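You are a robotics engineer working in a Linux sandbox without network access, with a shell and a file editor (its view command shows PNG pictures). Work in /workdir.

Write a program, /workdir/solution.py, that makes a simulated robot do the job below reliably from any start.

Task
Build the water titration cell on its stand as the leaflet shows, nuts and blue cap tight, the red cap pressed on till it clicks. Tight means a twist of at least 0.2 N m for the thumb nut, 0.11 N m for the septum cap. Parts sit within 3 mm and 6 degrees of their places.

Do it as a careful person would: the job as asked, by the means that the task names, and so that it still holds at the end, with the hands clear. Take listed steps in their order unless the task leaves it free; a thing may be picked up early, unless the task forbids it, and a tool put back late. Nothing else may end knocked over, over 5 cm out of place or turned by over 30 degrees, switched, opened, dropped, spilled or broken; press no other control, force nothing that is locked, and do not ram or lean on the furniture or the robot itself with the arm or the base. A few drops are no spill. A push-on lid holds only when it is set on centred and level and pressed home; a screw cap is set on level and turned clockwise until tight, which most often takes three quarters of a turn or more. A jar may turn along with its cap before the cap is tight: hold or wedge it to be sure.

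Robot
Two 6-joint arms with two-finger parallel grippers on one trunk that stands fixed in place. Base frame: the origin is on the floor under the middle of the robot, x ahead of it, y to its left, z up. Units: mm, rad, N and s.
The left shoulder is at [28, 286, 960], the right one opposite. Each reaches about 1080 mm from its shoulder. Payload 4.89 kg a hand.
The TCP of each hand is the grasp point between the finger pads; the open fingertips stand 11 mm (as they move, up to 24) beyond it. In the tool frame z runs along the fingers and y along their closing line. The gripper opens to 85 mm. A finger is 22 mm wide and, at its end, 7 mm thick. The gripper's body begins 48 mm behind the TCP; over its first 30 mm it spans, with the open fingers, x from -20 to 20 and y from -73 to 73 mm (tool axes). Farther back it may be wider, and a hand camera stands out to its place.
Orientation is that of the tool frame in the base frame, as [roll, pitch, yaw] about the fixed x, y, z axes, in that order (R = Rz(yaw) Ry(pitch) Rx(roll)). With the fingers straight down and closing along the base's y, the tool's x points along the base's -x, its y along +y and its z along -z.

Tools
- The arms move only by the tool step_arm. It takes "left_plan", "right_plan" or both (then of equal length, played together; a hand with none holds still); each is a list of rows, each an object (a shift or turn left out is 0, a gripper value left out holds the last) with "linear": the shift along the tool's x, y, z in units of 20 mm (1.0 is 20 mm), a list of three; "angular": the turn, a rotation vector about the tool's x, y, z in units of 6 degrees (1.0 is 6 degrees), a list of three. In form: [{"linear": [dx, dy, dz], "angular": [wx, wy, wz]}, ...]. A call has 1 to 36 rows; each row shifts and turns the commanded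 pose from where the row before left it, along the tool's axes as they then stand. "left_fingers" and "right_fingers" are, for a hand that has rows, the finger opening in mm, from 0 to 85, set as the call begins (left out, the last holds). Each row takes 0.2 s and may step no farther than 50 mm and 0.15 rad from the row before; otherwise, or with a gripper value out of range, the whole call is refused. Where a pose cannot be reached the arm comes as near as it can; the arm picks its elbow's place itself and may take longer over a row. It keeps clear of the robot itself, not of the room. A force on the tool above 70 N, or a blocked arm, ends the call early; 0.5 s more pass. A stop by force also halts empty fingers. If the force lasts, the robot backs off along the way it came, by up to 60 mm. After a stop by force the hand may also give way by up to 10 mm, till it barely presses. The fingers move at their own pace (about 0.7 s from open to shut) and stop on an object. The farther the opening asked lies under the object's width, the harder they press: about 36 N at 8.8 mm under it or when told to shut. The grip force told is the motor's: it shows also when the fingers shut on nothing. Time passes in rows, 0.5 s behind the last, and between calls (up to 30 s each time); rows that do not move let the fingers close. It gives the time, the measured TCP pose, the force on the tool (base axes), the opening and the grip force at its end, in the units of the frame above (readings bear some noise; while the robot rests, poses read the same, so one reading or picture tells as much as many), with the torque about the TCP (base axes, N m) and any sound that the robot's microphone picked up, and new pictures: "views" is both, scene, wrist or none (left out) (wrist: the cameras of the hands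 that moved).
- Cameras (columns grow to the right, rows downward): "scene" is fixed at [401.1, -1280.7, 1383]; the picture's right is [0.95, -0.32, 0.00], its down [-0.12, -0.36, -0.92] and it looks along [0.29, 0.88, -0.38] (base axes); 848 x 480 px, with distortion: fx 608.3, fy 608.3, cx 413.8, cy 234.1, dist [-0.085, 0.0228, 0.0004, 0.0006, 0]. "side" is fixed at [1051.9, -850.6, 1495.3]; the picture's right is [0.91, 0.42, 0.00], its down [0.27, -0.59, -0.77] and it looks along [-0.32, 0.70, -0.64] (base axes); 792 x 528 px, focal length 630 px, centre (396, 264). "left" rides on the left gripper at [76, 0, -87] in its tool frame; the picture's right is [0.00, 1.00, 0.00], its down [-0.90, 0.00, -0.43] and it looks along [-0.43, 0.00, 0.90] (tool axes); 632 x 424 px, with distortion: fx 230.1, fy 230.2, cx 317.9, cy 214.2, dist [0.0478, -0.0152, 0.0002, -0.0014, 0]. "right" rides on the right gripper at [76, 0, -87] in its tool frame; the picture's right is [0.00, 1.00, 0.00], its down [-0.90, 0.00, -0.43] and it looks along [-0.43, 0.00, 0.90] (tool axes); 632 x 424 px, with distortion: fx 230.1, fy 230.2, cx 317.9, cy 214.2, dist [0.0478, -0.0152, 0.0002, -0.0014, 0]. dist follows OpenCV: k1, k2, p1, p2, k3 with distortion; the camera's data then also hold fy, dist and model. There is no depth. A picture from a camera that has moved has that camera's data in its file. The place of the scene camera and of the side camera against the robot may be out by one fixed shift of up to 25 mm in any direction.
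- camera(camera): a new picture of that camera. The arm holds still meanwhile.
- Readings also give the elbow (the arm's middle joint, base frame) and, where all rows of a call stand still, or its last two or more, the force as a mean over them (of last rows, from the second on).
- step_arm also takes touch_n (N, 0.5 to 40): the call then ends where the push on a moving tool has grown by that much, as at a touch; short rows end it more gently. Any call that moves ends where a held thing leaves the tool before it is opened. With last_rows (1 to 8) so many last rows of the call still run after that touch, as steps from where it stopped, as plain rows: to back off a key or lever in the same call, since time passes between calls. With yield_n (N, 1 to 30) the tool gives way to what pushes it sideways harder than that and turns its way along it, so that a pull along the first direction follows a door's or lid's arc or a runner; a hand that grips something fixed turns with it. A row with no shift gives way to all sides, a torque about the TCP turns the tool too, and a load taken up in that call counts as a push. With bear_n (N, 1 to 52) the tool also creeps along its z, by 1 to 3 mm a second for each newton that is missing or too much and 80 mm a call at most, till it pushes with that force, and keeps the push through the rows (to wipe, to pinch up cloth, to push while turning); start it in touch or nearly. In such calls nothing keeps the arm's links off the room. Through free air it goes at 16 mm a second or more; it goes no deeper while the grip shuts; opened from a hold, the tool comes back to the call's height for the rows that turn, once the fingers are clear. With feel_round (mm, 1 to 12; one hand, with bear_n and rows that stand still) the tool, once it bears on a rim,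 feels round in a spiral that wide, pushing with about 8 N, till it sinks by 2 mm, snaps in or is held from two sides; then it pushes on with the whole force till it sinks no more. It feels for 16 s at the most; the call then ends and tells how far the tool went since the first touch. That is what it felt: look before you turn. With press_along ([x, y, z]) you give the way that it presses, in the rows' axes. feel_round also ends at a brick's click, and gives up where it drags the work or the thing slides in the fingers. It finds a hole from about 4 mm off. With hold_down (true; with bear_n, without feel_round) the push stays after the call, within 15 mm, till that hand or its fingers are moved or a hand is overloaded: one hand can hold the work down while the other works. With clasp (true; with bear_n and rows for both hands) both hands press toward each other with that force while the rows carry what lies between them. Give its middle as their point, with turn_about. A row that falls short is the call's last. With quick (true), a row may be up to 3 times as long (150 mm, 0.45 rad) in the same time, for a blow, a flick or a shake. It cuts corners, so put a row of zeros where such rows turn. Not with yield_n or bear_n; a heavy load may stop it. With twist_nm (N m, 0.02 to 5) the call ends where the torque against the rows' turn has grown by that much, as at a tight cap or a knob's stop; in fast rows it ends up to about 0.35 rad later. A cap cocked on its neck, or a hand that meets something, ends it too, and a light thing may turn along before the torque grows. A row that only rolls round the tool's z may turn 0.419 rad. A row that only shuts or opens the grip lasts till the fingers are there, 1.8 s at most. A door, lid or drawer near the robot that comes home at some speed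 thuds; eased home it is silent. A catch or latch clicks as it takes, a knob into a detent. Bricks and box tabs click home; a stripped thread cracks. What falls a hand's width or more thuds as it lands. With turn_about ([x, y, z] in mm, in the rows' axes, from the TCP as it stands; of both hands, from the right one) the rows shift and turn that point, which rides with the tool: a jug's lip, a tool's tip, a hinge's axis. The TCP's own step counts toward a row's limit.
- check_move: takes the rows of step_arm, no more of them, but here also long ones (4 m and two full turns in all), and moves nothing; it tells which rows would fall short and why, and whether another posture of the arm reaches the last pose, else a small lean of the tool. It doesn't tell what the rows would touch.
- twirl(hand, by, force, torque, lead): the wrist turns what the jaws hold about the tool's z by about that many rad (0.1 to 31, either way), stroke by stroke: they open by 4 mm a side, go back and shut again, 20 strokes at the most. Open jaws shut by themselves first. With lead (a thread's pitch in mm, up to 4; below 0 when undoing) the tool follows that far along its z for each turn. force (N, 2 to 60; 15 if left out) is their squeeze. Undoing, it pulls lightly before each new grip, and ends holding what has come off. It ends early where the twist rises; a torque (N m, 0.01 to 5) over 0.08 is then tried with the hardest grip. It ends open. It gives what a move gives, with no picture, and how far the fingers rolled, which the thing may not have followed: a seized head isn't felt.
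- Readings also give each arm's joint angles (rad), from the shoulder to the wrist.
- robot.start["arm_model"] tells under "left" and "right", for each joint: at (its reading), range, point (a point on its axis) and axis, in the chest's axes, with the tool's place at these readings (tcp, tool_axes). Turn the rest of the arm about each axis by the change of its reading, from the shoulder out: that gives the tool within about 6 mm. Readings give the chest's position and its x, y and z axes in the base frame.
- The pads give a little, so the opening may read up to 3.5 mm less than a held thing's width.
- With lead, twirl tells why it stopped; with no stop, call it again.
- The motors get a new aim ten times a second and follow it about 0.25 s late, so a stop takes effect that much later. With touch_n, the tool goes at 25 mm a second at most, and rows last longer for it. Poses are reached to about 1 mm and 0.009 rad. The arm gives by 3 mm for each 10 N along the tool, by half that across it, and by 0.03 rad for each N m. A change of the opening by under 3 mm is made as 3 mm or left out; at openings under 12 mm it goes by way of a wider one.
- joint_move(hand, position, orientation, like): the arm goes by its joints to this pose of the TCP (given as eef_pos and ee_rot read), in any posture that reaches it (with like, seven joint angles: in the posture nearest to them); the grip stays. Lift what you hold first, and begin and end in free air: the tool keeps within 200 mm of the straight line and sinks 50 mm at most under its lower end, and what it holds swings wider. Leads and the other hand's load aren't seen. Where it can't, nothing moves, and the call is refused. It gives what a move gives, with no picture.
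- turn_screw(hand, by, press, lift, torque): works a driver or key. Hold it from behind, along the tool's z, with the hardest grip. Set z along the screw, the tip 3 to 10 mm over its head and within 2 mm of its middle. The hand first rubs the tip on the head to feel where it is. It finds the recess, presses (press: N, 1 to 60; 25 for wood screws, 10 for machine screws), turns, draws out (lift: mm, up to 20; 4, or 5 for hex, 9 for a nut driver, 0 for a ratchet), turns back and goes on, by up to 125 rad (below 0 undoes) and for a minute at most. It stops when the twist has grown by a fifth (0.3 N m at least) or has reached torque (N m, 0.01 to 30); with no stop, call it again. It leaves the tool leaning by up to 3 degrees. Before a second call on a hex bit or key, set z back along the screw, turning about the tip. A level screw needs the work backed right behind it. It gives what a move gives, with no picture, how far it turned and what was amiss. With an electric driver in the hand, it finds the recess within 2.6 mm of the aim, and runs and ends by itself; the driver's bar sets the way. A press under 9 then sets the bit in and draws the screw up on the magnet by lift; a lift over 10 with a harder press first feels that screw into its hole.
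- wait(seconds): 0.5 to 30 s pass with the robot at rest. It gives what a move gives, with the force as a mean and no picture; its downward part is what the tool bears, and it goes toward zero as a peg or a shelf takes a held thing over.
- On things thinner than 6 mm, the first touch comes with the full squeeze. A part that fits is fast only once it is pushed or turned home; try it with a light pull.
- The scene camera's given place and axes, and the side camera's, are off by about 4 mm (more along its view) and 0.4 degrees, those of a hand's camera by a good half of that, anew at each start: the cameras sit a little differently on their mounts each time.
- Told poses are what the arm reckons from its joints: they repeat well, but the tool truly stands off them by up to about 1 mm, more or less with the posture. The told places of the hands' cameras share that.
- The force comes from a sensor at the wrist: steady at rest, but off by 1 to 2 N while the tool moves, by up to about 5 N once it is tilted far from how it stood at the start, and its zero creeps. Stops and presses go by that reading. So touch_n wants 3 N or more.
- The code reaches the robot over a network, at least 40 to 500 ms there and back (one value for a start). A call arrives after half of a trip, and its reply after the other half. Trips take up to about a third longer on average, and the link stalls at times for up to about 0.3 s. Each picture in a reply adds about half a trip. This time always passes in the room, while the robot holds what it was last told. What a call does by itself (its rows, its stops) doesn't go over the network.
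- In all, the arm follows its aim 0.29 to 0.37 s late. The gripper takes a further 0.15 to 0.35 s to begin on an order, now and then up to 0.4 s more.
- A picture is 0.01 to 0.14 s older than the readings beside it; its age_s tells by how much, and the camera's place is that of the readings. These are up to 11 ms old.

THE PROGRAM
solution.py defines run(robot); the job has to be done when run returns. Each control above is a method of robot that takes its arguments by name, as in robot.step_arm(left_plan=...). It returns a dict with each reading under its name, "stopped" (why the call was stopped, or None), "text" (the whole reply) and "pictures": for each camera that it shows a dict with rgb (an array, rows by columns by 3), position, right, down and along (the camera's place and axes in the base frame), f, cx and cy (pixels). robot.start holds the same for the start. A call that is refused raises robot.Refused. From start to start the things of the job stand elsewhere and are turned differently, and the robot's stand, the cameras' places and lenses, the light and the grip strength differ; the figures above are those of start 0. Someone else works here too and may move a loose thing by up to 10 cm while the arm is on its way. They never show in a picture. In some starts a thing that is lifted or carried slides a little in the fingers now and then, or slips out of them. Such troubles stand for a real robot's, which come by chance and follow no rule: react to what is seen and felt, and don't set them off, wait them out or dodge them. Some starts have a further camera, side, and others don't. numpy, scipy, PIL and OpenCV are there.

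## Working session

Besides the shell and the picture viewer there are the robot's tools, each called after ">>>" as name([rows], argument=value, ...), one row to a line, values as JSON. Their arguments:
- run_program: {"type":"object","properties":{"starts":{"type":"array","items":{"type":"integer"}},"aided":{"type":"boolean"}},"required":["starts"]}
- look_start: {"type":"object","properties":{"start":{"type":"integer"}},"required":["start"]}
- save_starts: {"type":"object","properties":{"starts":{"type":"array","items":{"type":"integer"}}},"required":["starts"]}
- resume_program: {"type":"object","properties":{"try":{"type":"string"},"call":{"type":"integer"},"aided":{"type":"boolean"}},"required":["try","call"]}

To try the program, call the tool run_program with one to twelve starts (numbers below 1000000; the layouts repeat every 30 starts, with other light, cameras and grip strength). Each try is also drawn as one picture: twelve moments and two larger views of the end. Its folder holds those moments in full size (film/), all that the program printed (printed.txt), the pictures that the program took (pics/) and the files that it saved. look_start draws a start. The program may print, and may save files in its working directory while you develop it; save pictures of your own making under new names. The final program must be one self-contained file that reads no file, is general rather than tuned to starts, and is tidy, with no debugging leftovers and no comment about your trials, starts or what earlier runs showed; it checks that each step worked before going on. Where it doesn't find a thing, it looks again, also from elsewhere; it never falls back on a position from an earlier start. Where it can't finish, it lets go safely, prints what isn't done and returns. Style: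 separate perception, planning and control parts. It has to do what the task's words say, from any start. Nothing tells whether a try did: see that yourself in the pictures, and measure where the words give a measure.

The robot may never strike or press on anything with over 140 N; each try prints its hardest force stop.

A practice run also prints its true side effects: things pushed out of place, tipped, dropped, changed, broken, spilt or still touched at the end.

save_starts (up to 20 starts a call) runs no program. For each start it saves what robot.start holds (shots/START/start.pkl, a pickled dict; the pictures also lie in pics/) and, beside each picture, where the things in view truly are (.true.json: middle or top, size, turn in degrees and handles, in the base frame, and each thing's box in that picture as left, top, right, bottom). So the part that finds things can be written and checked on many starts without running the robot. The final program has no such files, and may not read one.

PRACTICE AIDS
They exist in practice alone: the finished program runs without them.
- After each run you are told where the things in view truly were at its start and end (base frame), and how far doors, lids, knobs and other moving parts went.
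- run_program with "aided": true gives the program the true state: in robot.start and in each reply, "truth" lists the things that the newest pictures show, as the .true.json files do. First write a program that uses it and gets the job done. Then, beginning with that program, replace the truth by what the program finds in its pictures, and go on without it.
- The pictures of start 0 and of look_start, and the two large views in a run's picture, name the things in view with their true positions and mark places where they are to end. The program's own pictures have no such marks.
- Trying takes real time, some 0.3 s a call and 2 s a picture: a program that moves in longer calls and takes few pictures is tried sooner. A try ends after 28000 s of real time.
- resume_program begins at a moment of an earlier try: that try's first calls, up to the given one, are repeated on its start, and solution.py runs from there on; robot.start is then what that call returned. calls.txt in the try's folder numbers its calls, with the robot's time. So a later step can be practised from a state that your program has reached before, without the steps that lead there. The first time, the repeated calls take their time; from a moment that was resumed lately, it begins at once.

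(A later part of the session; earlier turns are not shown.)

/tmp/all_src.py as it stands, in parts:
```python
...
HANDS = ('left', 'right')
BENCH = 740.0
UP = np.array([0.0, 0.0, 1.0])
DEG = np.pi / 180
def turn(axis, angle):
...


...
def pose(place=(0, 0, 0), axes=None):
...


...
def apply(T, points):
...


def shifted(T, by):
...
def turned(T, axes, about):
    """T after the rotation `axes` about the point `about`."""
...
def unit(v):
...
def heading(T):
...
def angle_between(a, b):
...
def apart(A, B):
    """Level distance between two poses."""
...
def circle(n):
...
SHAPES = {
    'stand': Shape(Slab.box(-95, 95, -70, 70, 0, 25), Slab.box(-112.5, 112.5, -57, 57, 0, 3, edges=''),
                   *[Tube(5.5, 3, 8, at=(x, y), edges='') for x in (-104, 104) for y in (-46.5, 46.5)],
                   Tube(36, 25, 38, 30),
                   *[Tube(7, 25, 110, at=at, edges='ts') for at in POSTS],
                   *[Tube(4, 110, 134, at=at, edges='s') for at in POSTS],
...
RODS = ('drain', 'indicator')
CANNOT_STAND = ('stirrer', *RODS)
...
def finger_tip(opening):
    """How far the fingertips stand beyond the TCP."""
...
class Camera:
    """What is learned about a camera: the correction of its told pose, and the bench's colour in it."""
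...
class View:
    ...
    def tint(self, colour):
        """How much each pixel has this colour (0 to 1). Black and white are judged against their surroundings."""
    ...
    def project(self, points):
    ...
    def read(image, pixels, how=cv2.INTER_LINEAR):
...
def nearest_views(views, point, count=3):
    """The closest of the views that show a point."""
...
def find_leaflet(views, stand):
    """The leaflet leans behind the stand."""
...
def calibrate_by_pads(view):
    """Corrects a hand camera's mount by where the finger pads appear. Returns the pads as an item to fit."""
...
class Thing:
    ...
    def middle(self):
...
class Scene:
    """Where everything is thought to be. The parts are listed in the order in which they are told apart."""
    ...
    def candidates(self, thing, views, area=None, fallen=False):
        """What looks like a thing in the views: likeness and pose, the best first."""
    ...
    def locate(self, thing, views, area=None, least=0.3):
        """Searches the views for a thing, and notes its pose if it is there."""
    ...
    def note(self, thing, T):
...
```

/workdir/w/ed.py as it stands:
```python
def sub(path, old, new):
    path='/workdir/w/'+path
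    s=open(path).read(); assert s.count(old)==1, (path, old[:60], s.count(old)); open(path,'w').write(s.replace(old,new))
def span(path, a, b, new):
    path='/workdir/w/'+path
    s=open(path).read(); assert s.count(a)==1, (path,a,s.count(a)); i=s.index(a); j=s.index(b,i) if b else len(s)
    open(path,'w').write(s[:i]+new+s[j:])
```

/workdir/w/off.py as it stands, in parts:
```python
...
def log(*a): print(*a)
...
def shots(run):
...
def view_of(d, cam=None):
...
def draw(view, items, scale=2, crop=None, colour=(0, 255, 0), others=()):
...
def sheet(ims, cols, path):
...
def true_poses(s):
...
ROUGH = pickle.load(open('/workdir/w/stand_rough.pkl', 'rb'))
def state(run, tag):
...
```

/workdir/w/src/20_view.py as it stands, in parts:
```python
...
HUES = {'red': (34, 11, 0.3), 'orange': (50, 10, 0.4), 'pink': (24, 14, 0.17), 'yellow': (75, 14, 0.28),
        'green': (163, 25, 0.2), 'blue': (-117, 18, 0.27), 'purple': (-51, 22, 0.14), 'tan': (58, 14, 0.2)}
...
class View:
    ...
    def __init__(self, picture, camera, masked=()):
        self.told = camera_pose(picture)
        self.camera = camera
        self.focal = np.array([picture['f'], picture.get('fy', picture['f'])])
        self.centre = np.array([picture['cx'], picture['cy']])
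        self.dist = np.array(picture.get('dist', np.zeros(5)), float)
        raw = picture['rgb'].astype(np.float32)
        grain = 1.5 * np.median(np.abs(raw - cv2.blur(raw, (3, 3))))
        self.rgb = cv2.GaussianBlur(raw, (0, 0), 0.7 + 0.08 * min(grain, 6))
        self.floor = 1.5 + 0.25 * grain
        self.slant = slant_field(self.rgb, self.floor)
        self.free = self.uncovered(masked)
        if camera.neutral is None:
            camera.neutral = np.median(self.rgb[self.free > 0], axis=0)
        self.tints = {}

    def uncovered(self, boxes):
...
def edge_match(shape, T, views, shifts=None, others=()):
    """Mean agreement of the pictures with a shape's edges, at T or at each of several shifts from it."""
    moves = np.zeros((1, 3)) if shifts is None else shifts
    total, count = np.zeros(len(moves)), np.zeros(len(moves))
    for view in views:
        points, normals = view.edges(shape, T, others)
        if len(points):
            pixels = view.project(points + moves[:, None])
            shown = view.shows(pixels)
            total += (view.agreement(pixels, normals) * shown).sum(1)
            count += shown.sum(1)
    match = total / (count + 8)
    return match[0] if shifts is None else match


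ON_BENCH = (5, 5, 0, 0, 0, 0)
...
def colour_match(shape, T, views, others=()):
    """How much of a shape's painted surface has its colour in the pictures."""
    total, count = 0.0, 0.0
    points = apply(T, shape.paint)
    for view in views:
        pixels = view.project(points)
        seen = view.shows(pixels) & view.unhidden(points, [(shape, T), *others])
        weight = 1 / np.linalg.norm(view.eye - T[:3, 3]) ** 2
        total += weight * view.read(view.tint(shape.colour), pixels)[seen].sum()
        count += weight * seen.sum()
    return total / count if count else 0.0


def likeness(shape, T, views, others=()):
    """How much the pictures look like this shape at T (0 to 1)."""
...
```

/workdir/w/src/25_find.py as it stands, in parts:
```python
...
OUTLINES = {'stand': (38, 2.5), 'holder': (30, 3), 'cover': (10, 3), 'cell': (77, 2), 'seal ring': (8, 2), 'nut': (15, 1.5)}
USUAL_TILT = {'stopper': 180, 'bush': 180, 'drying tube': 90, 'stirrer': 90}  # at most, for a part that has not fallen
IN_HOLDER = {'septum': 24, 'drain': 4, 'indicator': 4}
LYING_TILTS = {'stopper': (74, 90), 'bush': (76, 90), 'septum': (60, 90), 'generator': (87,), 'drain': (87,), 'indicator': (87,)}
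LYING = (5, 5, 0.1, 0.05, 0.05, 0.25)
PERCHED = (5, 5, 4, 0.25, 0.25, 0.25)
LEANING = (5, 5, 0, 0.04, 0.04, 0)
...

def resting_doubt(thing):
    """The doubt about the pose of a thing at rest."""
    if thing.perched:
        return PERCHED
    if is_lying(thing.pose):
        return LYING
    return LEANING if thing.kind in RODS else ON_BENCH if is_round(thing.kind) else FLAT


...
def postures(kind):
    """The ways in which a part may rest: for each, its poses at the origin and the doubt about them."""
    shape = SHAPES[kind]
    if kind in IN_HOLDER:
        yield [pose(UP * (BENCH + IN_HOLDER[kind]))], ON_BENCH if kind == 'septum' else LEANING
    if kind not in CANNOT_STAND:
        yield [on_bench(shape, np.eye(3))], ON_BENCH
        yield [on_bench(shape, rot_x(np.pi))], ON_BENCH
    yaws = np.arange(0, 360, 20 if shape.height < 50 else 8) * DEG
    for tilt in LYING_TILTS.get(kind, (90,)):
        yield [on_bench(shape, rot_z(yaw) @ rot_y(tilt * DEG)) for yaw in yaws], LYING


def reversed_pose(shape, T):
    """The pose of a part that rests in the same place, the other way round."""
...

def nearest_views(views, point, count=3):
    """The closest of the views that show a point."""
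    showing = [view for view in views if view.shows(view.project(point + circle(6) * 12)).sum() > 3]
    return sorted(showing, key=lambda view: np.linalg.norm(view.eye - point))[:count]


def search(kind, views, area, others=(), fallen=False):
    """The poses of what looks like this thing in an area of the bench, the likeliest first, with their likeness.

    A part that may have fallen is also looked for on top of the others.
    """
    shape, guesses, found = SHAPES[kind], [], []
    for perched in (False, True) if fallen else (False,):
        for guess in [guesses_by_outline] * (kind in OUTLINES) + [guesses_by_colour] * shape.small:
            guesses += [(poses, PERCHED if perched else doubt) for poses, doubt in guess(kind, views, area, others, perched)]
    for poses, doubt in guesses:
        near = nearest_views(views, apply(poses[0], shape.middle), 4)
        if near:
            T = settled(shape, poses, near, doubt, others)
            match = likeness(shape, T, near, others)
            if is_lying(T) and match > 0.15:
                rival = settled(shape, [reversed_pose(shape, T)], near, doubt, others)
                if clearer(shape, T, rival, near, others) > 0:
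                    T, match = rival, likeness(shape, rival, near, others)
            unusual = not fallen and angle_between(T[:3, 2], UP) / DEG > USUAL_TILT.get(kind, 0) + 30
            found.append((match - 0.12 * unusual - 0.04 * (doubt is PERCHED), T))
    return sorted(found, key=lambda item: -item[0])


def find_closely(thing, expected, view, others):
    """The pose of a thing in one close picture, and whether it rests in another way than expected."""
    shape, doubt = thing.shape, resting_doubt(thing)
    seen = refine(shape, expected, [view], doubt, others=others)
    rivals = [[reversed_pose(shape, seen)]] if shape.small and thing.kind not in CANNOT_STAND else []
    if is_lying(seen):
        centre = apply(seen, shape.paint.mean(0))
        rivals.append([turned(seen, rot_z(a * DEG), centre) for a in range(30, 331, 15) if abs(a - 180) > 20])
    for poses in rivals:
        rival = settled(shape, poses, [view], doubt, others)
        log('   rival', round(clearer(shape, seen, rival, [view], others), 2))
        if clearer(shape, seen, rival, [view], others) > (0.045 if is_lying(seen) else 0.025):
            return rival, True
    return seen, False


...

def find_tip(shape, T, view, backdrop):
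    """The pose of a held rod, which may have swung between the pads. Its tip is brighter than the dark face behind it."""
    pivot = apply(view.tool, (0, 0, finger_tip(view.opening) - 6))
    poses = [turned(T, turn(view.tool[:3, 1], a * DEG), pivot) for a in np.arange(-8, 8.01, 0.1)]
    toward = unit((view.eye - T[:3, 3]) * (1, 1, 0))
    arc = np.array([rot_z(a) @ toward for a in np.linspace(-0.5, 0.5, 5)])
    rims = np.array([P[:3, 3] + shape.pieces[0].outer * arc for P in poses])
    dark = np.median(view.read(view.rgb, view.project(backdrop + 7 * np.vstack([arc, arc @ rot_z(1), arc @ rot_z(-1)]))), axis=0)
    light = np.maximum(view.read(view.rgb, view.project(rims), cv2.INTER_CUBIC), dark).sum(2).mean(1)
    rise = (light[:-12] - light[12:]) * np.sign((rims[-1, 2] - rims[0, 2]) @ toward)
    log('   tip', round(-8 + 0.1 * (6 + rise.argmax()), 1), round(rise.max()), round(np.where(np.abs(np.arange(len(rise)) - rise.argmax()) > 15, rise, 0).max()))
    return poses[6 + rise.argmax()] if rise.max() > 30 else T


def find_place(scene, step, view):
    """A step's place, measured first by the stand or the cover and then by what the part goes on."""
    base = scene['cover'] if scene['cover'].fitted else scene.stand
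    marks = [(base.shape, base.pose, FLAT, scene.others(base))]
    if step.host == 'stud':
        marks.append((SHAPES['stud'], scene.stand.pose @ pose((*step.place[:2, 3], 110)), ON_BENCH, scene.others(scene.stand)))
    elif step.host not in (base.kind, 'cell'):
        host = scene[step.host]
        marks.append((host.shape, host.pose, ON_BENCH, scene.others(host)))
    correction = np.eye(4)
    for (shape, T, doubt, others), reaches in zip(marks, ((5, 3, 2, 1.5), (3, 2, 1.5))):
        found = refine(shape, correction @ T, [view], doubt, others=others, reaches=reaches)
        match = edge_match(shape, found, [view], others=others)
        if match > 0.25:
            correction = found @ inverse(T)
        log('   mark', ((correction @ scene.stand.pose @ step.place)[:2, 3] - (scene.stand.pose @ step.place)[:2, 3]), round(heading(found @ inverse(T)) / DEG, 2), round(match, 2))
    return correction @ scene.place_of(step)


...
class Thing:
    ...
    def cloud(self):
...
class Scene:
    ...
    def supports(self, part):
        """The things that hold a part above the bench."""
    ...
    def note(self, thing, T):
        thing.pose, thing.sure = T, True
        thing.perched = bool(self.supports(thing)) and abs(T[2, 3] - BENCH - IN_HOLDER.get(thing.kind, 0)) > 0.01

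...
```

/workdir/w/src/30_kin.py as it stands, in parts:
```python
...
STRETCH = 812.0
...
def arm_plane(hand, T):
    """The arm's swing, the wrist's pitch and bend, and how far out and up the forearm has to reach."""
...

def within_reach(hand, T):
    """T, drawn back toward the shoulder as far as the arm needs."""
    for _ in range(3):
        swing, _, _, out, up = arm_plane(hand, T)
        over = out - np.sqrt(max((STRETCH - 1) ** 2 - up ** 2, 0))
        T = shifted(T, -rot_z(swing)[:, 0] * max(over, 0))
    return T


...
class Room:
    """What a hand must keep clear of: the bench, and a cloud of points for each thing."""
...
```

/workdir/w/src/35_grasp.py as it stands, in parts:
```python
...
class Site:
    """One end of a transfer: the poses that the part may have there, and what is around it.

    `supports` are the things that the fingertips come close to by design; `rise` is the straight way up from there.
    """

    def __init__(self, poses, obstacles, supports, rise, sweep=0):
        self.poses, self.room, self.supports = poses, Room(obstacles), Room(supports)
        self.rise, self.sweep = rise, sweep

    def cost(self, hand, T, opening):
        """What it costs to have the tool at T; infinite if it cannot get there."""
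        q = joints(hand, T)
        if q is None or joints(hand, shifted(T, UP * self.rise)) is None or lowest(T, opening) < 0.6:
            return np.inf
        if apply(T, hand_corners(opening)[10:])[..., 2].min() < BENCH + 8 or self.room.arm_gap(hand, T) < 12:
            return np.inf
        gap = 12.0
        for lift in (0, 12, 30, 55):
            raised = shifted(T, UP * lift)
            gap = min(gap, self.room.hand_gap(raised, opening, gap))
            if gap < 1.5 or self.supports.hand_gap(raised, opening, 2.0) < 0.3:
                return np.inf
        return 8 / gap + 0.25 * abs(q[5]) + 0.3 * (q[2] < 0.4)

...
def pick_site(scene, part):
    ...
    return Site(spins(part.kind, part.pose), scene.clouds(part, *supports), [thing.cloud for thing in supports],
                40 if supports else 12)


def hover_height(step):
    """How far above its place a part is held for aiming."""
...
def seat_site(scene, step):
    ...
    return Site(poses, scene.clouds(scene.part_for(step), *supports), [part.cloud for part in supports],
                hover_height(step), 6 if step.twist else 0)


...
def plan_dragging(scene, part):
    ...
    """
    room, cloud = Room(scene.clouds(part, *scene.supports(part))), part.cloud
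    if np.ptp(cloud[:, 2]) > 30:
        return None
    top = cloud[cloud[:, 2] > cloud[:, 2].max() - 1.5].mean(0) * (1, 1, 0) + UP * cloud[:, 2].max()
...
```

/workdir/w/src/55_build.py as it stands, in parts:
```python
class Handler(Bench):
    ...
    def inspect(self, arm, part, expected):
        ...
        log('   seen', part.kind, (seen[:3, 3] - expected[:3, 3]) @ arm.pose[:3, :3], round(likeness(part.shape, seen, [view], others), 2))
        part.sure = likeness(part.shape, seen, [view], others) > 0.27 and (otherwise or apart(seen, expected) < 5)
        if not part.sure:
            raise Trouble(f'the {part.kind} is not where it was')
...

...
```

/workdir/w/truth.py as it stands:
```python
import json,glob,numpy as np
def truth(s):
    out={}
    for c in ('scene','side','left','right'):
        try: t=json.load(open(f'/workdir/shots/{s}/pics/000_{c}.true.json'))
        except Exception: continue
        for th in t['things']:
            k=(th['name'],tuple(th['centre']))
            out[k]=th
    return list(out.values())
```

```bash
cd /workdir/w && python - <<'E'
from ed import *
span('src/25_find.py', "def find_tip(", "def find_place(", '''def find_tip(shape, T, view, backdrop):
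    """The pose of a held rod, which may have swung between the pads.

    Its round tip is brighter than the dark face behind it, whose middle is `backdrop`.
    """
    pivot, radius = apply(view.tool, (0, 0, finger_tip(view.opening) - 6)), shape.pieces[0].outer
    sight = unit(T[:3, 3] - view.eye)
    across = unit(np.cross(UP, sight))
    outward = np.cross(across, sight)
    rim = radius * np.array([turn(sight, a) @ outward for a in np.linspace(-0.5, 0.5, 5)])
    poses = [turned(T, turn(across, a * DEG), pivot) for a in np.arange(-8, 8.01, 0.1)]
    rims = np.array([apply(P, UP * radius) + rim for P in poses])
    dark = np.median(view.read(view.rgb, view.project(backdrop + 7 * circle(16))), axis=0)
    light = np.maximum(view.read(view.rgb, view.project(rims), cv2.INTER_CUBIC), dark).sum(2).mean(1)
    fall = light[:-12] - light[12:]
    log('   tip', round(-8 + 0.1 * (6 + fall.argmax()), 1), round(fall.max()), round(np.where(np.abs(np.arange(len(fall)) - fall.argmax()) > 15, fall, 0).max()))
    return poses[6 + fall.argmax()] if fall.max() > 30 else T


''')
sub('src/30_kin.py', '''def within_reach(hand, T):''', '''def spare_reach(hand, T):
    return STRETCH - np.hypot(*arm_plane(hand, T)[3:])


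def within_reach(hand, T):''')
sub('src/35_grasp.py', '''    `supports` are the things that the fingertips come close to by design; `rise` is the straight way up from there.
    """

    def __init__(self, poses, obstacles, supports, rise, sweep=0):
        self.poses, self.room, self.supports = poses, Room(obstacles), Room(supports)
        self.rise, self.sweep = rise, sweep
''', '''    `supports` are the things that the fingertips come close to by design; `rise` is the straight way up from there,
    and `spare` the reach that should be left there for corrections.
    """

    def __init__(self, poses, obstacles, supports, rise, sweep=0, spare=8):
        self.poses, self.room, self.supports = poses, Room(obstacles), Room(supports)
        self.rise, self.sweep, self.spare = rise, sweep, spare
''')
sub('src/35_grasp.py', "        return 8 / gap + 0.25 * abs(q[5]) + 0.3 * (q[2] < 0.4)", "        return 8 / gap + 0.25 * abs(q[5]) + max(0, self.spare - spare_reach(hand, shifted(T, UP * self.rise))) / 4")
sub('src/35_grasp.py', "hover_height(step), 6 if step.twist else 0)", "hover_height(step), 6 if step.twist else 0, 28 if step.kind in RODS else 14)")
sub('src/35_grasp.py', "                40 if supports else 12)", "                45 if supports else 12, spare=20 if part.kind in RODS else 8)")
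E
python - <<'E'
from off import *
import numpy as np
sight=unit(np.array([-76.,0,-184])); across=unit(np.cross(UP,sight)); outward=np.cross(across,sight)
print(sight,across,outward, turn(across,0.1)@np.array([0,0,-80.]))
E
cat t39.py; cat t16.py | head -40
```

```text
[-0.38  0.   -0.92] [-0. -1.  0.] [ 0.92 -0.   -0.38] [  7.99   0.   -79.6 ]
from t16 import *
# low routes for all steps of some surveyed starts
for run in sys.argv[1:]:
    sc=state(run,'survey'); line=run+': '
    for st in STEPS:
        later=sc.before(st); p=later.part_for(st); tr=plan_fitting(later,st,HC); seat=True
        if not tr: tr=plan_staging(later,p,st,HC); seat=False
        if not tr: line+='noplan '; continue
        A=shifted(tr.source@tr.hold,UP*(45 if later.supports(p) else 15)); B=shifted(tr.target@tr.hold,UP*(hover_height(st) if seat else 25))
        load=apply(inverse(tr.hold),p.shape.cloud); room=Room(later.clouds(p)+[resting_cloud(other_hand(tr.hand))])
        t=time.time(); w=low_route(room,tr.hand,A,B,round(tr.width),load)
        if w is None: line+=f'{st.kind}:NONE '; continue
        h=[lowest(T,20,load) for T in w]; d=[np.linalg.norm(P[:3,3]-Q[:3,3]) for P,Q in zip(w,w[1:])]
        line+=f'{st.kind[:4]}:{len(w)}r h{np.median(h):.0f}/{max(h):.0f} d{max(d):.0f} '
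    print(line,f'{time.time()-t:.1f}s',flush=True)
from off import *
def scene_of(s):
    sc=Scene(); S=ROUGH[s].copy(); 
    if s!=25: S=pose((round((S[0,3]-20)/50)*50+20,round((S[1,3]-20)/50)*50+20,740),rot_z(-np.pi/2))
    else: S=pose((594,-495,740),rot_z(-135*DEG))
    sc.stand.pose=S; sc.leaflet.pose=S@pose((0,225,0),rot_x(64*DEG)); TP=true_poses(s)
    for t in [sc.holder]+sc.parts:
        for i,(k,T,tl) in enumerate(TP):
            if k==t.kind: t.pose=T; del TP[i]; break
    if sc.holder.pose is None:
        T=sc['indicator'].pose; sc.holder.pose=T@pose((-23,-24,-4))
    return sc
def tilts(tr): return '/'.join(f'{np.arcsin(-(T@tr.hold)[2,0])/DEG:.0f}' for T in (tr.source,tr.target))
HC={'left':0,'right':0}
def stage(sc,st,p,tag=''):
    tr=plan_staging(sc,p,st,HC)
    if not tr and is_lying(p.pose):
        r=plan_dragging(sc,p)
        if r: p.pose=shifted(p.pose,r[2]*0.45); return f' {tag}ROLL {st.kind} {r[0]}'
    if not tr: return f' {tag}{st.kind[:4].upper()}:NONE'+('' if p.pose[2,2]>.9 else '*')
    out=f' {tag}[{st.kind[:4]} {p.pose[2,2]:.0f}>{tr.target[2,2]:.0f} {tr.hand[0]}{tilts(tr)} w{tr.width:.0f} ({tr.cost:.0f})]'
    p.pose=shifted(on_bench(p.shape,tr.target[:3,:3]),apply(tr.target,p.shape.middle)*(1,1,0)); return out
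if __name__=='__main__':
  for s in ([int(a) for a in sys.argv[1:]] or range(30)):
    sc=scene_of(s); line=f'{s}:'; t0=time.time()
    for st in STEPS:
        if any(p.pose is None for p in sc.parts): break
        fut=sc.before(st); tr=plan_fitting(fut,st,HC)
        if not tr: line+=stage(sc,st,sc.parts[fut.parts.index(fut.part_for(st))],'early')
    for i,st in enumerate(STEPS):
        p=sc.part_for(st)
        if p.pose is None: line+=' ?'
        else:
          for n in range(4):
            tr=plan_fitting(sc,st,HC)
            if tr:
                T=tr.target@tr.hold; a=np.arcsin(-T[2,0])/DEG
                if abs(a)>20 or tr.cost>7: line+=f" {st.kind[:4]}:{tr.hand[0]}{a:.0f}"+(f'({tr.cost:.0f})' if tr.cost>7 else '')
                break
            o=stage(sc,st,p); line+=o
```

```bash
cd /workdir/w && grep -vE '^ *#|shot|mark|in hand|TRUE|stroke' ../runs/022_start22/log.txt | cut -c1-170 | awk '/checkpoint survey/{on=1} on' | head -70; python t16.py 22 6 18
```

```text
== checkpoint survey call 20 cpu 34
STAGE bush right 3.1 [ 709.43 -459.55  764.  ] -1.0 -1.0 [0, 0] 22
   rival 0.18
   seen bush [-1.01 -0.39 24.  ] 0.44
TROUBLE the bush is turned another way than it seemed
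PLAN cell left 2.4 tilt [0, 0] hold [  0.   -48.3   86.58] 21.5
   seen cell [-0.7   0.68  0.  ] 0.81
   LEFT cell 1.1 of 13
   AIM cell left yaw 150 vision [0.97 0.19] final [1.69 0.85] force [-0.4   0.26  1.82]
   SIGHT cell [1.1  0.72 0.  ] 0.73 0
== checkpoint done0 call 43 cpu 83
PLAN seal ring left 3.0 tilt [0, 0] hold [ 0.   51.3  27.45] 17.5
   seen seal ring [-0.24  0.03  0.  ] 0.93
   LEFT seal ring -2.3 of 4
   AIM seal ring left yaw -180 vision [ 0.44 -0.18] final [1.31 0.05] force [-0.51  0.09  3.57]
   SIGHT seal ring [ 1.62  1.05 -0.3 ] 0.9 1
== checkpoint done1 call 62 cpu 88
PLAN stirrer left 3.4 tilt [1, 0] hold [21.5  0.  12.5] 19
   rival -0.58
   seen stirrer [-1.47  0.91 -0.01] 0.65
   LEFT stirrer -0.4 of 0
   AIM stirrer left yaw 90 vision [  0.19 -24.74] final [  0.17 -24.2 ] force [ 0.06  0.19 -0.43]
   SIGHT stirrer [-1.68  9.4   0.  ] 0.07 1
== checkpoint done2 call 87 cpu 92
PLAN cover left 2.0 tilt [0, 0] hold [-20.5   20.5   35.07] 40
   seen cover [-0.53 -0.28  0.  ] 0.77
   LEFT cover 1.4 of 25
   AIM cover left yaw 135 vision [ 0.36 -0.44] final [ 0.55 -0.58] force [-0.2   0.43  1.48]
   SIGHT cover [0.51 0.16 0.  ] 0.6 0
== checkpoint done3 call 104 cpu 99
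PLAN nut right 3.9 tilt [8, 8] hold [ 1.67  0.   28.22] 35.5
   rival -0.14
   seen nut [-0.1   0.02  0.01] 0.65
   LEFT nut 8.1 of 15
   AIM nut right yaw -105 vision [ 0.72 -1.15] final [-0.13 -0.57] force [-1.    0.01  0.75]
   TOP nut 1.0
== checkpoint done4 call 209 cpu 101
PLAN nut right 6.6 tilt [15, 15] hold [ 2.8   0.   31.14] 35.5
   rival -0.12
   seen nut [ 0.01 -0.48 -0.  ] 0.64
   LEFT nut 8.1 of 15
   AIM nut right yaw -120 vision [ 0.28 -0.31] final [ 0.14 -0.09] force [0.27 0.02 1.07]
   TOP nut 1.4
== checkpoint done5 call 410 cpu 106
TROUBLE there is no way to grip the septum
   locate septum [(0.43, array([907., -59., 771.]), 1.0), (0.42, array([928., -56., 748.]), -0.0)]
   locate septum [(0.52, array([929., -52., 748.]), 0.5), (0.46, array([910., -58., 771.]), 1.0)]
STAGE drag septum right [28.8  19.89  0.  ]
   rival 0.05
   seen septum [-2.8  16.87 -4.41] 0.21
TROUBLE the septum is not where it was
   locate septum [(0.55, array([927., -57., 748.]), 0.5), (0.45, array([907., -56., 771.]), 1.0)]
   locate septum [(0.51, array([928., -53., 748.]), 0.5), (0.37, array([909., -59., 771.]), 1.0)]
STAGE drag septum right [34.7  -4.54  0.  ]
   rival 0.03
   rival 0.06
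   seen septum [-7.34  6.51 -1.73] 0.41
TROUBLE the septum is turned another way than it seemed
PLAN septum right 11.7 tilt [30, 30] hold [15.18  0.   28.8 ] 27
   rival 0.04
   rival 0.1
   seen septum [ 6.08 -7.79 -3.53] 0.55
TROUBLE the septum is turned another way than it seemed
STAGE drag septum right [29.38 19.02  0.  ]
   rival -0.26
   rival -0.1
   seen septum [-4.03  0.83 -0.2 ] 0.42
   locate septum [(0.6, array([927., -55., 748.]), 0.5), (0.43, array([929., -55., 748.]), -0.0)]
   locate septum [(0.55, array([927., -55., 748.]), 0.5), (0.39, array([910., -59., 771.]), 1.0)]
STAGE drag septum right [ 31.33 -15.6    0.  ]
22: nut:r22 14s
6: early[stop -1>0 r45/-45 w19 (6)] [stop 0>1 r45/-45 w19 (5)] 6s
18: early[dryi 0>1 r38/-52 w22 (5)] 6s
```

```bash
cd /workdir/w && python - <<'E'
from off import *
for k,T,tl in true_poses(22): 
    if k in('septum','holder','drain','indicator','bush','stopper'): print(k, apply(T,SHAPES[k].middle).round(), tl, round(heading(T)/DEG))
sc=state('022_start22','survey')
for k in('septum','holder','drain','indicator','stand'): t=sc[k]; print(k,t.middle.round(),t.pose[2,2].round(2),round(heading(t.pose)/DEG), t.perched)
E
grep locate ../runs/022_start22/log.txt | head -22 | cut -c1-150; ls ../runs/022_start22; grep -n 'truly' -A1 ../runs/022_start22/printed.txt | head -3 | cut -c1-200
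```

```text
septum [ 766. -291.  771.] 0 -90
bush [ 773. -129.  752.] 0 -117
stopper [ 712. -160.  751.] 0 -36
indicator [ 814. -268.  794.] 0 -90
drain [ 813. -314.  788.] 2 -90
holder [ 790. -245.  755.] 0 -90
septum [911. -58. 747.] 1.0 0 False
holder [ 790. -245.  755.] 1.0 -90 False
drain [ 813. -315.  788.] 1.0 0 True
indicator [ 814. -269.  794.] 1.0 0 False
stand [770.  20. 808.] 1.0 -90 False
   locate stand [(0.78, array([771.,  20., 808.]), 1.0), (0.21, array([632.,  28., 808.]), 1.0)]
   locate stand [(0.8, array([770.,  20., 808.]), 1.0)]
   locate holder [(0.79, array([ 790., -245.,  755.]), 1.0), (0.49, array([ 790., -224.,  755.]), 1.0)]
   locate cover [(0.83, array([660., 361., 752.]), 1.0), (0.04, array([964., 367., 752.]), 1.0)]
   locate cell [(0.68, array([867., 201., 780.]), 1.0)]
   locate seal ring [(0.96, array([971., 365., 744.]), 1.0)]
   locate generator [(0.77, array([640.,  44., 783.]), 1.0), (0.3, array([641., -24., 783.]), -1.0)]
   locate blue cap [(0.85, array([641., -24., 750.]), 1.0), (0.52, array([641., -24., 750.]), -1.0)]
   locate red cap [(0.81, array([920., -56., 746.]), 1.0), (0.7, array([920., -56., 746.]), -1.0)]
   locate indicator [(0.58, array([ 814., -269.,  794.]), 1.0), (0.1, array([1008., -298.,  794.]), 1.0)]
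   locate drain [(0.57, array([ 812., -315.,  788.]), 1.0), (-0.05, array([ 850., -332.,  745.]), 0.1)]
   locate septum [(0.3, array([911., -58., 747.]), 1.0), (0.26, array([926., -53., 748.]), -0.0)]
   locate stopper [(0.77, array([ 712., -160.,  751.]), 1.0), (0.42, array([ 712., -160.,  751.]), -1.0)]
   locate drying tube [(0.72, array([ 854., -402.,  775.]), 1.0), (0.43, array([ 855., -403.,  775.]), -1.0)]
   locate nut [(0.75, array([ 973., -278.,  748.]), 1.0), (0.68, array([ 789., -103.,  748.]), 1.0)]
   locate nut [(0.68, array([ 789., -103.,  748.]), 1.0), (0.53, array([ 789., -103.,  748.]), -1.0)]
   locate bush [(0.45, array([ 773., -129.,  752.]), -1.0), (0.25, array([ 772., -135.,  751.]), 0.0)]
   locate stirrer [(0.6, array([906.,  97., 745.]), -0.0), (0.29, array([529., 199., 744.]), -0.0)]
   locate septum [(0.43, array([907., -59., 771.]), 1.0), (0.42, array([928., -56., 748.]), -0.0)]
   locate septum [(0.52, array([929., -52., 748.]), 0.5), (0.46, array([910., -58., 771.]), 1.0)]
   locate septum [(0.55, array([927., -57., 748.]), 0.5), (0.45, array([907., -56., 771.]), 1.0)]
   locate septum [(0.51, array([928., -53., 748.]), 0.5), (0.37, array([909., -59., 771.]), 1.0)]
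calls.txt
film
film.png
log.txt
pics
printed.txt
solution.py
state.txt
views.pkl
```

```bash
cd /workdir/w && cat > t40.py <<'E'
from off import *
run=sys.argv[1]; P=np.array([float(x) for x in sys.argv[2].split(',')]); col=sys.argv[3]
D=shots(run)[1:9]; V=[view_of(d) for d in D]; ims=[];im2=[]
for v in nearest_views(V,P,4):
    ims.append(draw(v,[],5,(P,35))); r=v.raw; v.raw=np.dstack([v.tint(col)*255]*3).astype(np.uint8); im2.append(draw(v,[],5,(P,35))); v.raw=r
    px=v.project(P+UP*7); c=v.read(v.rgb,px[None])[0]; l=np.log((c+8)/(v.camera.neutral+8)); h=(l[0]-l[1])/2**.5+1j*(l[0]+l[1]-2*l[2])/6**.5; print(c,v.camera.neutral,np.angle(h)/DEG,abs(h))
sheet(ims+im2,len(ims),'a.png')
E
python t40.py 022_start22 766,-291,771 pink
```

```text
[254.79 254.55 254.54] [133.82 147.16 155.78] 51.68716 0.103553645
[254.74 254.83 254.79] [133.82 147.16 155.78] 51.92197 0.1026637
[250.63 251.07 254.47] [133.82 147.16 155.78] 48.11272 0.09336644
[254.99 249.08 254.84] [134.41 143.9  151.78] 43.656334 0.08520539
```

View /workdir/w/a.png

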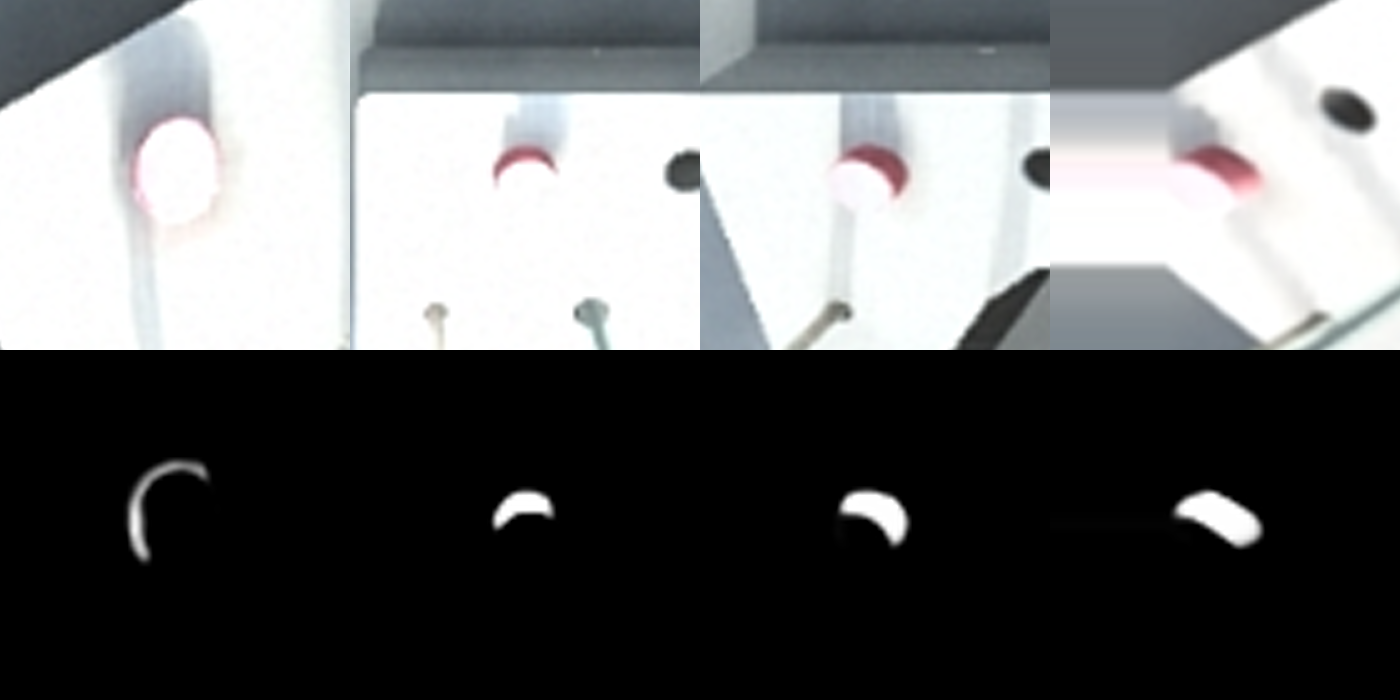

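```bash
cd /workdir/w && python - <<'E'
from ed import *
sub('src/20_view.py', "        self.free = self.uncovered(masked)\n        if camera", "        self.free = self.uncovered(masked)\n        self.clipped, self.glare = (np.float32(level > 250) for level in (self.rgb.max(2), cv2.erode(self.rgb.min(2), None)))\n        if camera")
sub('src/20_view.py', '''    """Mean agreement of the pictures with a shape's edges, at T or at each of several shifts from it."""''',
 '''    """Mean agreement of the pictures with a shape's edges, at T or at each of several shifts from it.

    An edge that is lost in glare counts little against it.
    """''')
sub('src/20_view.py', "            count += shown.sum(1)\n", "            count += (shown * (1 - 0.7 * view.read(view.glare, pixels))).sum(1)\n")
span('src/20_view.py', "        weight = 1 / np.linalg.norm(view.eye - T[:3, 3]) ** 2\n", "    return total / count if count", '''        weight = seen / np.linalg.norm(view.eye - T[:3, 3]) ** 2
        tint = view.read(view.tint(shape.colour), pixels)
        washed_out = view.read(view.clipped, pixels) * (1 - tint) * (shape.colour in HUES)
        total, count = total + weight @ tint, count + weight @ (1 - 0.85 * washed_out)
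''')
sub('src/25_find.py', "IN_HOLDER = {'septum': 24, 'drain': 4, 'indicator': 4}\n", "IN_HOLDER = {'septum': (46, -24, 24), 'drain': (69, 24, 4), 'indicator': (23, 24, 4)}\n")
sub('src/25_find.py', "def resting_doubt(thing):", '''def is_in_holder(kind, T):
    return kind in IN_HOLDER and T[2, 2] > 0.98 and abs(T[2, 3] - BENCH - IN_HOLDER[kind][2]) < 2


def resting_doubt(thing):''')
sub('src/25_find.py', "        yield [pose(UP * (BENCH + IN_HOLDER[kind]))], ON_BENCH if kind == 'septum' else LEANING", "        yield [pose(UP * (BENCH + IN_HOLDER[kind][2]))], LEANING if kind in RODS else ON_BENCH")
sub('src/25_find.py', "def nearest_views(", '''def guesses_in_holder(kind, views, area, others, perched):
    for shape, T in others:
        if shape is SHAPES['holder'] and not perched:
            yield [T @ pose(IN_HOLDER[kind])], LEANING if kind in RODS else ON_BENCH


def overlaps(shape, T, others):
    """Whether a small part at T would stick in another small one that is loose."""
    middle = apply(T, shape.middle)[None]
    return any(cdist(middle, apply(P, other.cloud)).min() < 0.7 * min(shape.radius, shape.height / 2)
               for other, P in others if shape.small and other.small and P[2, 3] < BENCH + 50)


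def nearest_views(''')
sub('src/25_find.py', "        for guess in [guesses_by_outline] * (kind in OUTLINES) + [guesses_by_colour] * shape.small:\n", "        for guess in ([guesses_by_outline] * (kind in OUTLINES) + [guesses_by_colour] * shape.small\n                      + [guesses_in_holder] * (kind in IN_HOLDER)):\n")
sub('src/25_find.py', "            found.append((match - 0.12 * unusual - 0.04 * (doubt is PERCHED), T))\n", "            if not overlaps(shape, T, others):\n                found.append((match - 0.12 * unusual - 0.04 * (doubt is PERCHED), T))\n")
sub('src/25_find.py', "    rivals = [[reversed_pose(shape, seen)]] if shape.small and thing.kind not in CANNOT_STAND else []\n", "    reversible = shape.small and thing.kind not in CANNOT_STAND and not is_in_holder(thing.kind, seen)\n    rivals = [[reversed_pose(shape, seen)]] * reversible\n")
sub('src/25_find.py', "        thing.perched = bool(self.supports(thing)) and abs(T[2, 3] - BENCH - IN_HOLDER.get(thing.kind, 0)) > 0.01", "        thing.perched = bool(self.supports(thing)) and not is_in_holder(thing.kind, T)")
sub('src/35_grasp.py', "    if np.ptp(cloud[:, 2]) > 30:\n", "    if np.ptp(cloud[:, 2]) > 30 or is_in_holder(part.kind, part.pose):\n")
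sub('src/55_build.py', "        part.sure = likeness(part.shape, seen, [view], others) > 0.27 and (otherwise or apart(seen, expected) < 5)\n", "        moved = np.linalg.norm(apply(seen, part.shape.middle) - apply(expected, part.shape.middle))\n        part.sure = likeness(part.shape, seen, [view], others) > 0.27 and (otherwise or moved < 5)\n")
E
cat t14.py; sed -n 50,80p off.py
```

```text
from off import *
ORDER=['holder','cover','cell','seal ring','generator','blue cap','red cap','indicator','drain','septum','stopper','drying tube','nut','nut','bush','stirrer']
def go(s):
    D=shots(SURVEYS[s]); C={h:Camera() for h in HANDS}; pads={}; t0=time.time()
    for d in D:
        if d['hand'] not in pads: pads[d['hand']]=calibrate_by_pads(view_of(d,C[d["hand"]]))
    V=[view_of(d,C[d['hand']]) for d in D]
    m,S=search('stand',V,(ROUGH[s],(-90,-90),(90,90)))[0]
    L=find_leaflet(V,S); others=[(SHAPES['stand'],S),(SHAPES['leaflet'],L)]
    line=f'{s}: stand {m:.2f} leaf {edge_match(SHAPES["leaflet"],L,V):.2f} {apply(inverse(S),L[:3,3])[:2].round()} |'; TP=true_poses(s)
    for k in ORDER:
        t=time.time(); F=search(k,V,(S,(-600,-260),(600,300)),others); sh=SHAPES[k]
        def err(T): return min((np.linalg.norm(apply(T,sh.middle)-apply(P,sh.middle)),(abs(angle_between(T[:3,2],P[:3,2])/DEG-90)-90 if k=='stirrer' else (np.arccos(np.clip(T[2,2],-1,1))-np.arccos(P[2,2]))/DEG)) for kk,P,_ in TP+([(k,T,0)] if k not in [x[0] for x in TP] else []) if kk==k)
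        if not F: line+=f' {k} NONE |'; continue
        e,a=err(F[0][1]); wrong=[m for m,T in F if err(T)[0]>6 or abs(err(T)[1])>25]
        R.setdefault(k,[]).append((F[0][0],max(wrong,default=0),e,time.time()-t))
        if e>2.6 or abs(a)>8 or max(wrong,default=0)>F[0][0]-0.08: line+=f' {k} {F[0][0]:.2f}/{max(wrong,default=0):.2f} e{e:.1f} a{a:.0f} |'
        others.append((sh,F[0][1]))
    print(line,f'{time.time()-t0:.0f}s',flush=True)
R={}
for s in ([int(a) for a in sys.argv[1:]] or sorted(SURVEYS)): go(s)
for k,v in R.items(): v=np.array(v); print(f'{k:12} score min/med',v[:,0].min().round(2),np.median(v[:,0]).round(2),'wrong max',v[:,1].max().round(2),'err',np.median(v[:,2]).round(2),'t',v[:,3].mean().round(2))
        if k == 'stirrer': R = R @ rot_y(np.pi / 2)
        elif t['tilt'] > 170: R = R @ rot_y(np.pi)
        elif t['tilt'] > 60: R = R @ rot_y(t['tilt'] * DEG)
        c = np.array(t['centre'], float)
        if t['tilt'] < 10 and k != 'stirrer': c[2] = (744 if k in ('drain', 'indicator') else 764 if k == 'septum' else 740) + sh.height / 2
        if k == 'stirrer': c[2] = 744.5
        out.append((k, pose(c - R @ sh.middle, R), t['tilt']))
    return out
ROUGH = pickle.load(open('/workdir/w/stand_rough.pkl', 'rb'))
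def state(run, tag):
    L=[l for l in open(f'/workdir/runs/{run}/state.txt') if f"'tag': '{tag}'" in l][-1]
    def rich(x):
        if isinstance(x, dict): return np.array(x['nd']) if 'nd' in x else {k: rich(v) for k, v in x.items()}
        return [rich(v) for v in x] if isinstance(x, list) else x
    st=rich(eval(L)); sc=Scene()
    for t,d in zip((sc.stand, sc.leaflet, sc.holder, *sc.parts), st['things']): t.__dict__.update(d)
    return sc
```

```bash
cd /workdir/w && cat > t41.py <<'E'
"""survey replay on the saved views of runs: t41.py RUN..."""
from off import *
import off
off.log=lambda *a: None
def go(run):
    s=int(run.split('start')[1])%30; D=shots(run)[:9]; C={h:Camera() for h in HANDS}; pads={}; t0=time.time()
    for d in D:
        if d['hand'] not in pads: pads[d['hand']]=calibrate_by_pads(view_of(d,C[d["hand"]]))
    V=[view_of(d,C[d['hand']]) for d in D[1:]]
    sc=Scene(); sc.locate(sc.stand,V,(ROUGH[s],(-90,-90),(90,90))); sc.leaflet.pose=find_leaflet(V,sc.stand.pose)
    line=f'{run}: glare {np.mean([v.glare.mean() for v in V]):.2f} |'; TP=true_poses(s)
    for th in (sc.holder,*sc.parts):
        k=th.kind; F=sc.candidates(th,V); sh=SHAPES[k]
        def err(T): return min((np.linalg.norm(apply(T,sh.middle)-apply(P,sh.middle)),(abs(angle_between(T[:3,2],P[:3,2])/DEG-90)-90 if k=='stirrer' else (np.arccos(np.clip(T[2,2],-1,1))-np.arccos(P[2,2]))/DEG)) for kk,P,_ in TP+([(k,T,0)] if k not in [x[0] for x in TP] else []) if kk==k)
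        if not F: line+=f' {k} NONE |'; continue
        e,a=err(F[0][1]); wrong=[m for m,T in F if err(T)[0]>6]; flipped=[m for m,T in F if err(T)[0]<=6 and abs(err(T)[1])>25]
        if k=='stirrer': a=0; flipped=[]
        R.setdefault(k,[]).append((F[0][0],max(wrong,default=0),e))
        if e>2.8 or abs(a)>12 or max(wrong,default=0)>F[0][0]-0.1 or F[0][0]<0.38 or max(flipped,default=0)>F[0][0]-0.04: line+=f' {k} {F[0][0]:.2f}/w{max(wrong,default=0):.2f}/f{max(flipped,default=0):.2f} e{e:.1f} a{a:.0f} |'
        if F[0][0]>0.3: sc.note(th,F[0][1])
    print(line,f'{time.time()-t0:.0f}s',flush=True)
R={}
for r in sys.argv[1:]: go(os.path.basename(r))
if len(sys.argv)>4:
  for k,v in R.items(): v=np.array(v); print(f'{k:12} score min/med',v[:,0].min().round(2),np.median(v[:,0]).round(2),'wrong max',v[:,1].max().round(2),'err',np.median(v[:,2]).round(2))
E
(python t41.py ../runs/022_start{22,0,6,7,9,13} > /tmp/a.txt &  python t41.py ../runs/022_start{18,19,20,23,27,28} > /tmp/b.txt; wait; cat /tmp/a.txt; head -6 /tmp/b.txt)
```

```text
022_start22: glare 0.01 | septum 0.34/w0.18/f0.00 e0.2 a0 | bush 0.45/w0.25/f0.45 e0.6 a180 | 26s
022_start0: glare 0.00 | 27s
022_start6: glare 0.00 | 25s
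022_start7: glare 0.00 | 27s
022_start9: glare 0.00 | 26s
022_start13: glare 0.00 | 25s
holder       score min/med 0.71 0.76 wrong max 0.51 err 1.55
cover        score min/med 0.72 0.82 wrong max 0.16 err 0.94
cell         score min/med 0.55 0.68 wrong max 0.24 err 1.23
seal ring    score min/med 0.94 0.95 wrong max 0.0 err 1.56
generator    score min/med 0.62 0.7 wrong max 0.36 err 1.32
blue cap     score min/med 0.76 0.79 wrong max 0.35 err 0.86
red cap      score min/med 0.76 0.82 wrong max 0.28 err 0.8
indicator    score min/med 0.45 0.57 wrong max 0.1 err 1.35
drain        score min/med 0.52 0.58 wrong max 0.07 err 1.17
septum       score min/med 0.34 0.69 wrong max 0.27 err 1.5
stopper      score min/med 0.61 0.71 wrong max 0.28 err 1.4
drying tube  score min/med 0.46 0.59 wrong max 0.2 err 1.17
nut          score min/med 0.58 0.7 wrong max 0.26 err 1.13
bush         score min/med 0.45 0.59 wrong max 0.31 err 0.67
stirrer      score min/med 0.6 0.66 wrong max 0.4 err 1.35
022_start18: glare 0.01 | 23s
022_start19: glare 0.00 | indicator 0.51/w0.07/f0.00 e3.2 a2 | 23s
022_start20: glare 0.00 | 27s
022_start23: glare 0.00 | 24s
022_start27: glare 0.00 | bush 0.36/w0.28/f0.00 e3.9 a-1 | 28s
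022_start28: glare 0.00 | seal ring 0.95/w0.00/f0.00 e2.8 a0 | indicator 0.50/w0.12/f0.00 e2.9 a2 | 27s
```

```bash
cd /workdir/w && for s in 6 18; do grep -E 'locate drain|TROUBLE' ../runs/022_start$s/log.txt | tail -n +3 | head -8 | cut -c1-150; awk '/does not go in/{on=1} on&&/shot/{printf "%s ", $2; n++} n>9{exit}' ../runs/022_start$s/log.txt; echo; done
```

```text
TROUBLE the left arm did not get through: stopped in row 5 (left hand): the held thing left the tool; the commanded pose is now the measured one
TROUBLE the drain does not go in
TROUBLE the drain is not where it was
   locate drain [(0.25, array([ 727., -305.,  745.]), 0.1), (0.11, array([ 691., -277.,  788.]), 1.0)]
   locate drain [(0.11, array([ 709., -289.,  788.]), 1.0), (0.1, array([ 695., -281.,  788.]), 1.0)]
   locate drain [(0.16, array([ 707., -288.,  788.]), 1.0), (0.08, array([ 715., -302.,  745.]), 0.1)]
   locate drain [(0.16, array([ 707., -288.,  788.]), 1.0), (0.08, array([ 695., -281.,  788.]), 1.0)]
TROUBLE the drain cannot be found
54 55 56 57 58 59 60 61 62 63 
   locate drain [(0.54, array([ 869., -330.,  788.]), 1.0), (0.15, array([ 673., -463.,  788.]), 1.0)]
   locate drain [(0.62, array([ 869., -329.,  788.]), 1.0), (0.05, array([ 871., -282.,  788.]), 1.0)]
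TROUBLE the drain does not go in
TROUBLE the drain is not where it was
   locate drain [(0.15, array([ 674., -463.,  788.]), 1.0), (0.07, array([ 820., -318.,  788.]), 1.0)]
   locate drain [(0.04, array([ 952., -238.,  745.]), 0.1), (0.04, array([ 829., -328.,  788.]), 1.0)]
   locate drain [(0.04, array([ 829., -328.,  788.]), 1.0), (0.04, array([ 656., -478.,  788.]), 1.0)]
TROUBLE the drain cannot be found
46 47 48 49 50 51 52 53 54 55 
```

```bash
cd /workdir/w && python show.py 022_start6:55,56 022_start18:47,48 -f -s 1 -k none -p -c 2
```

```text
(no output)
```

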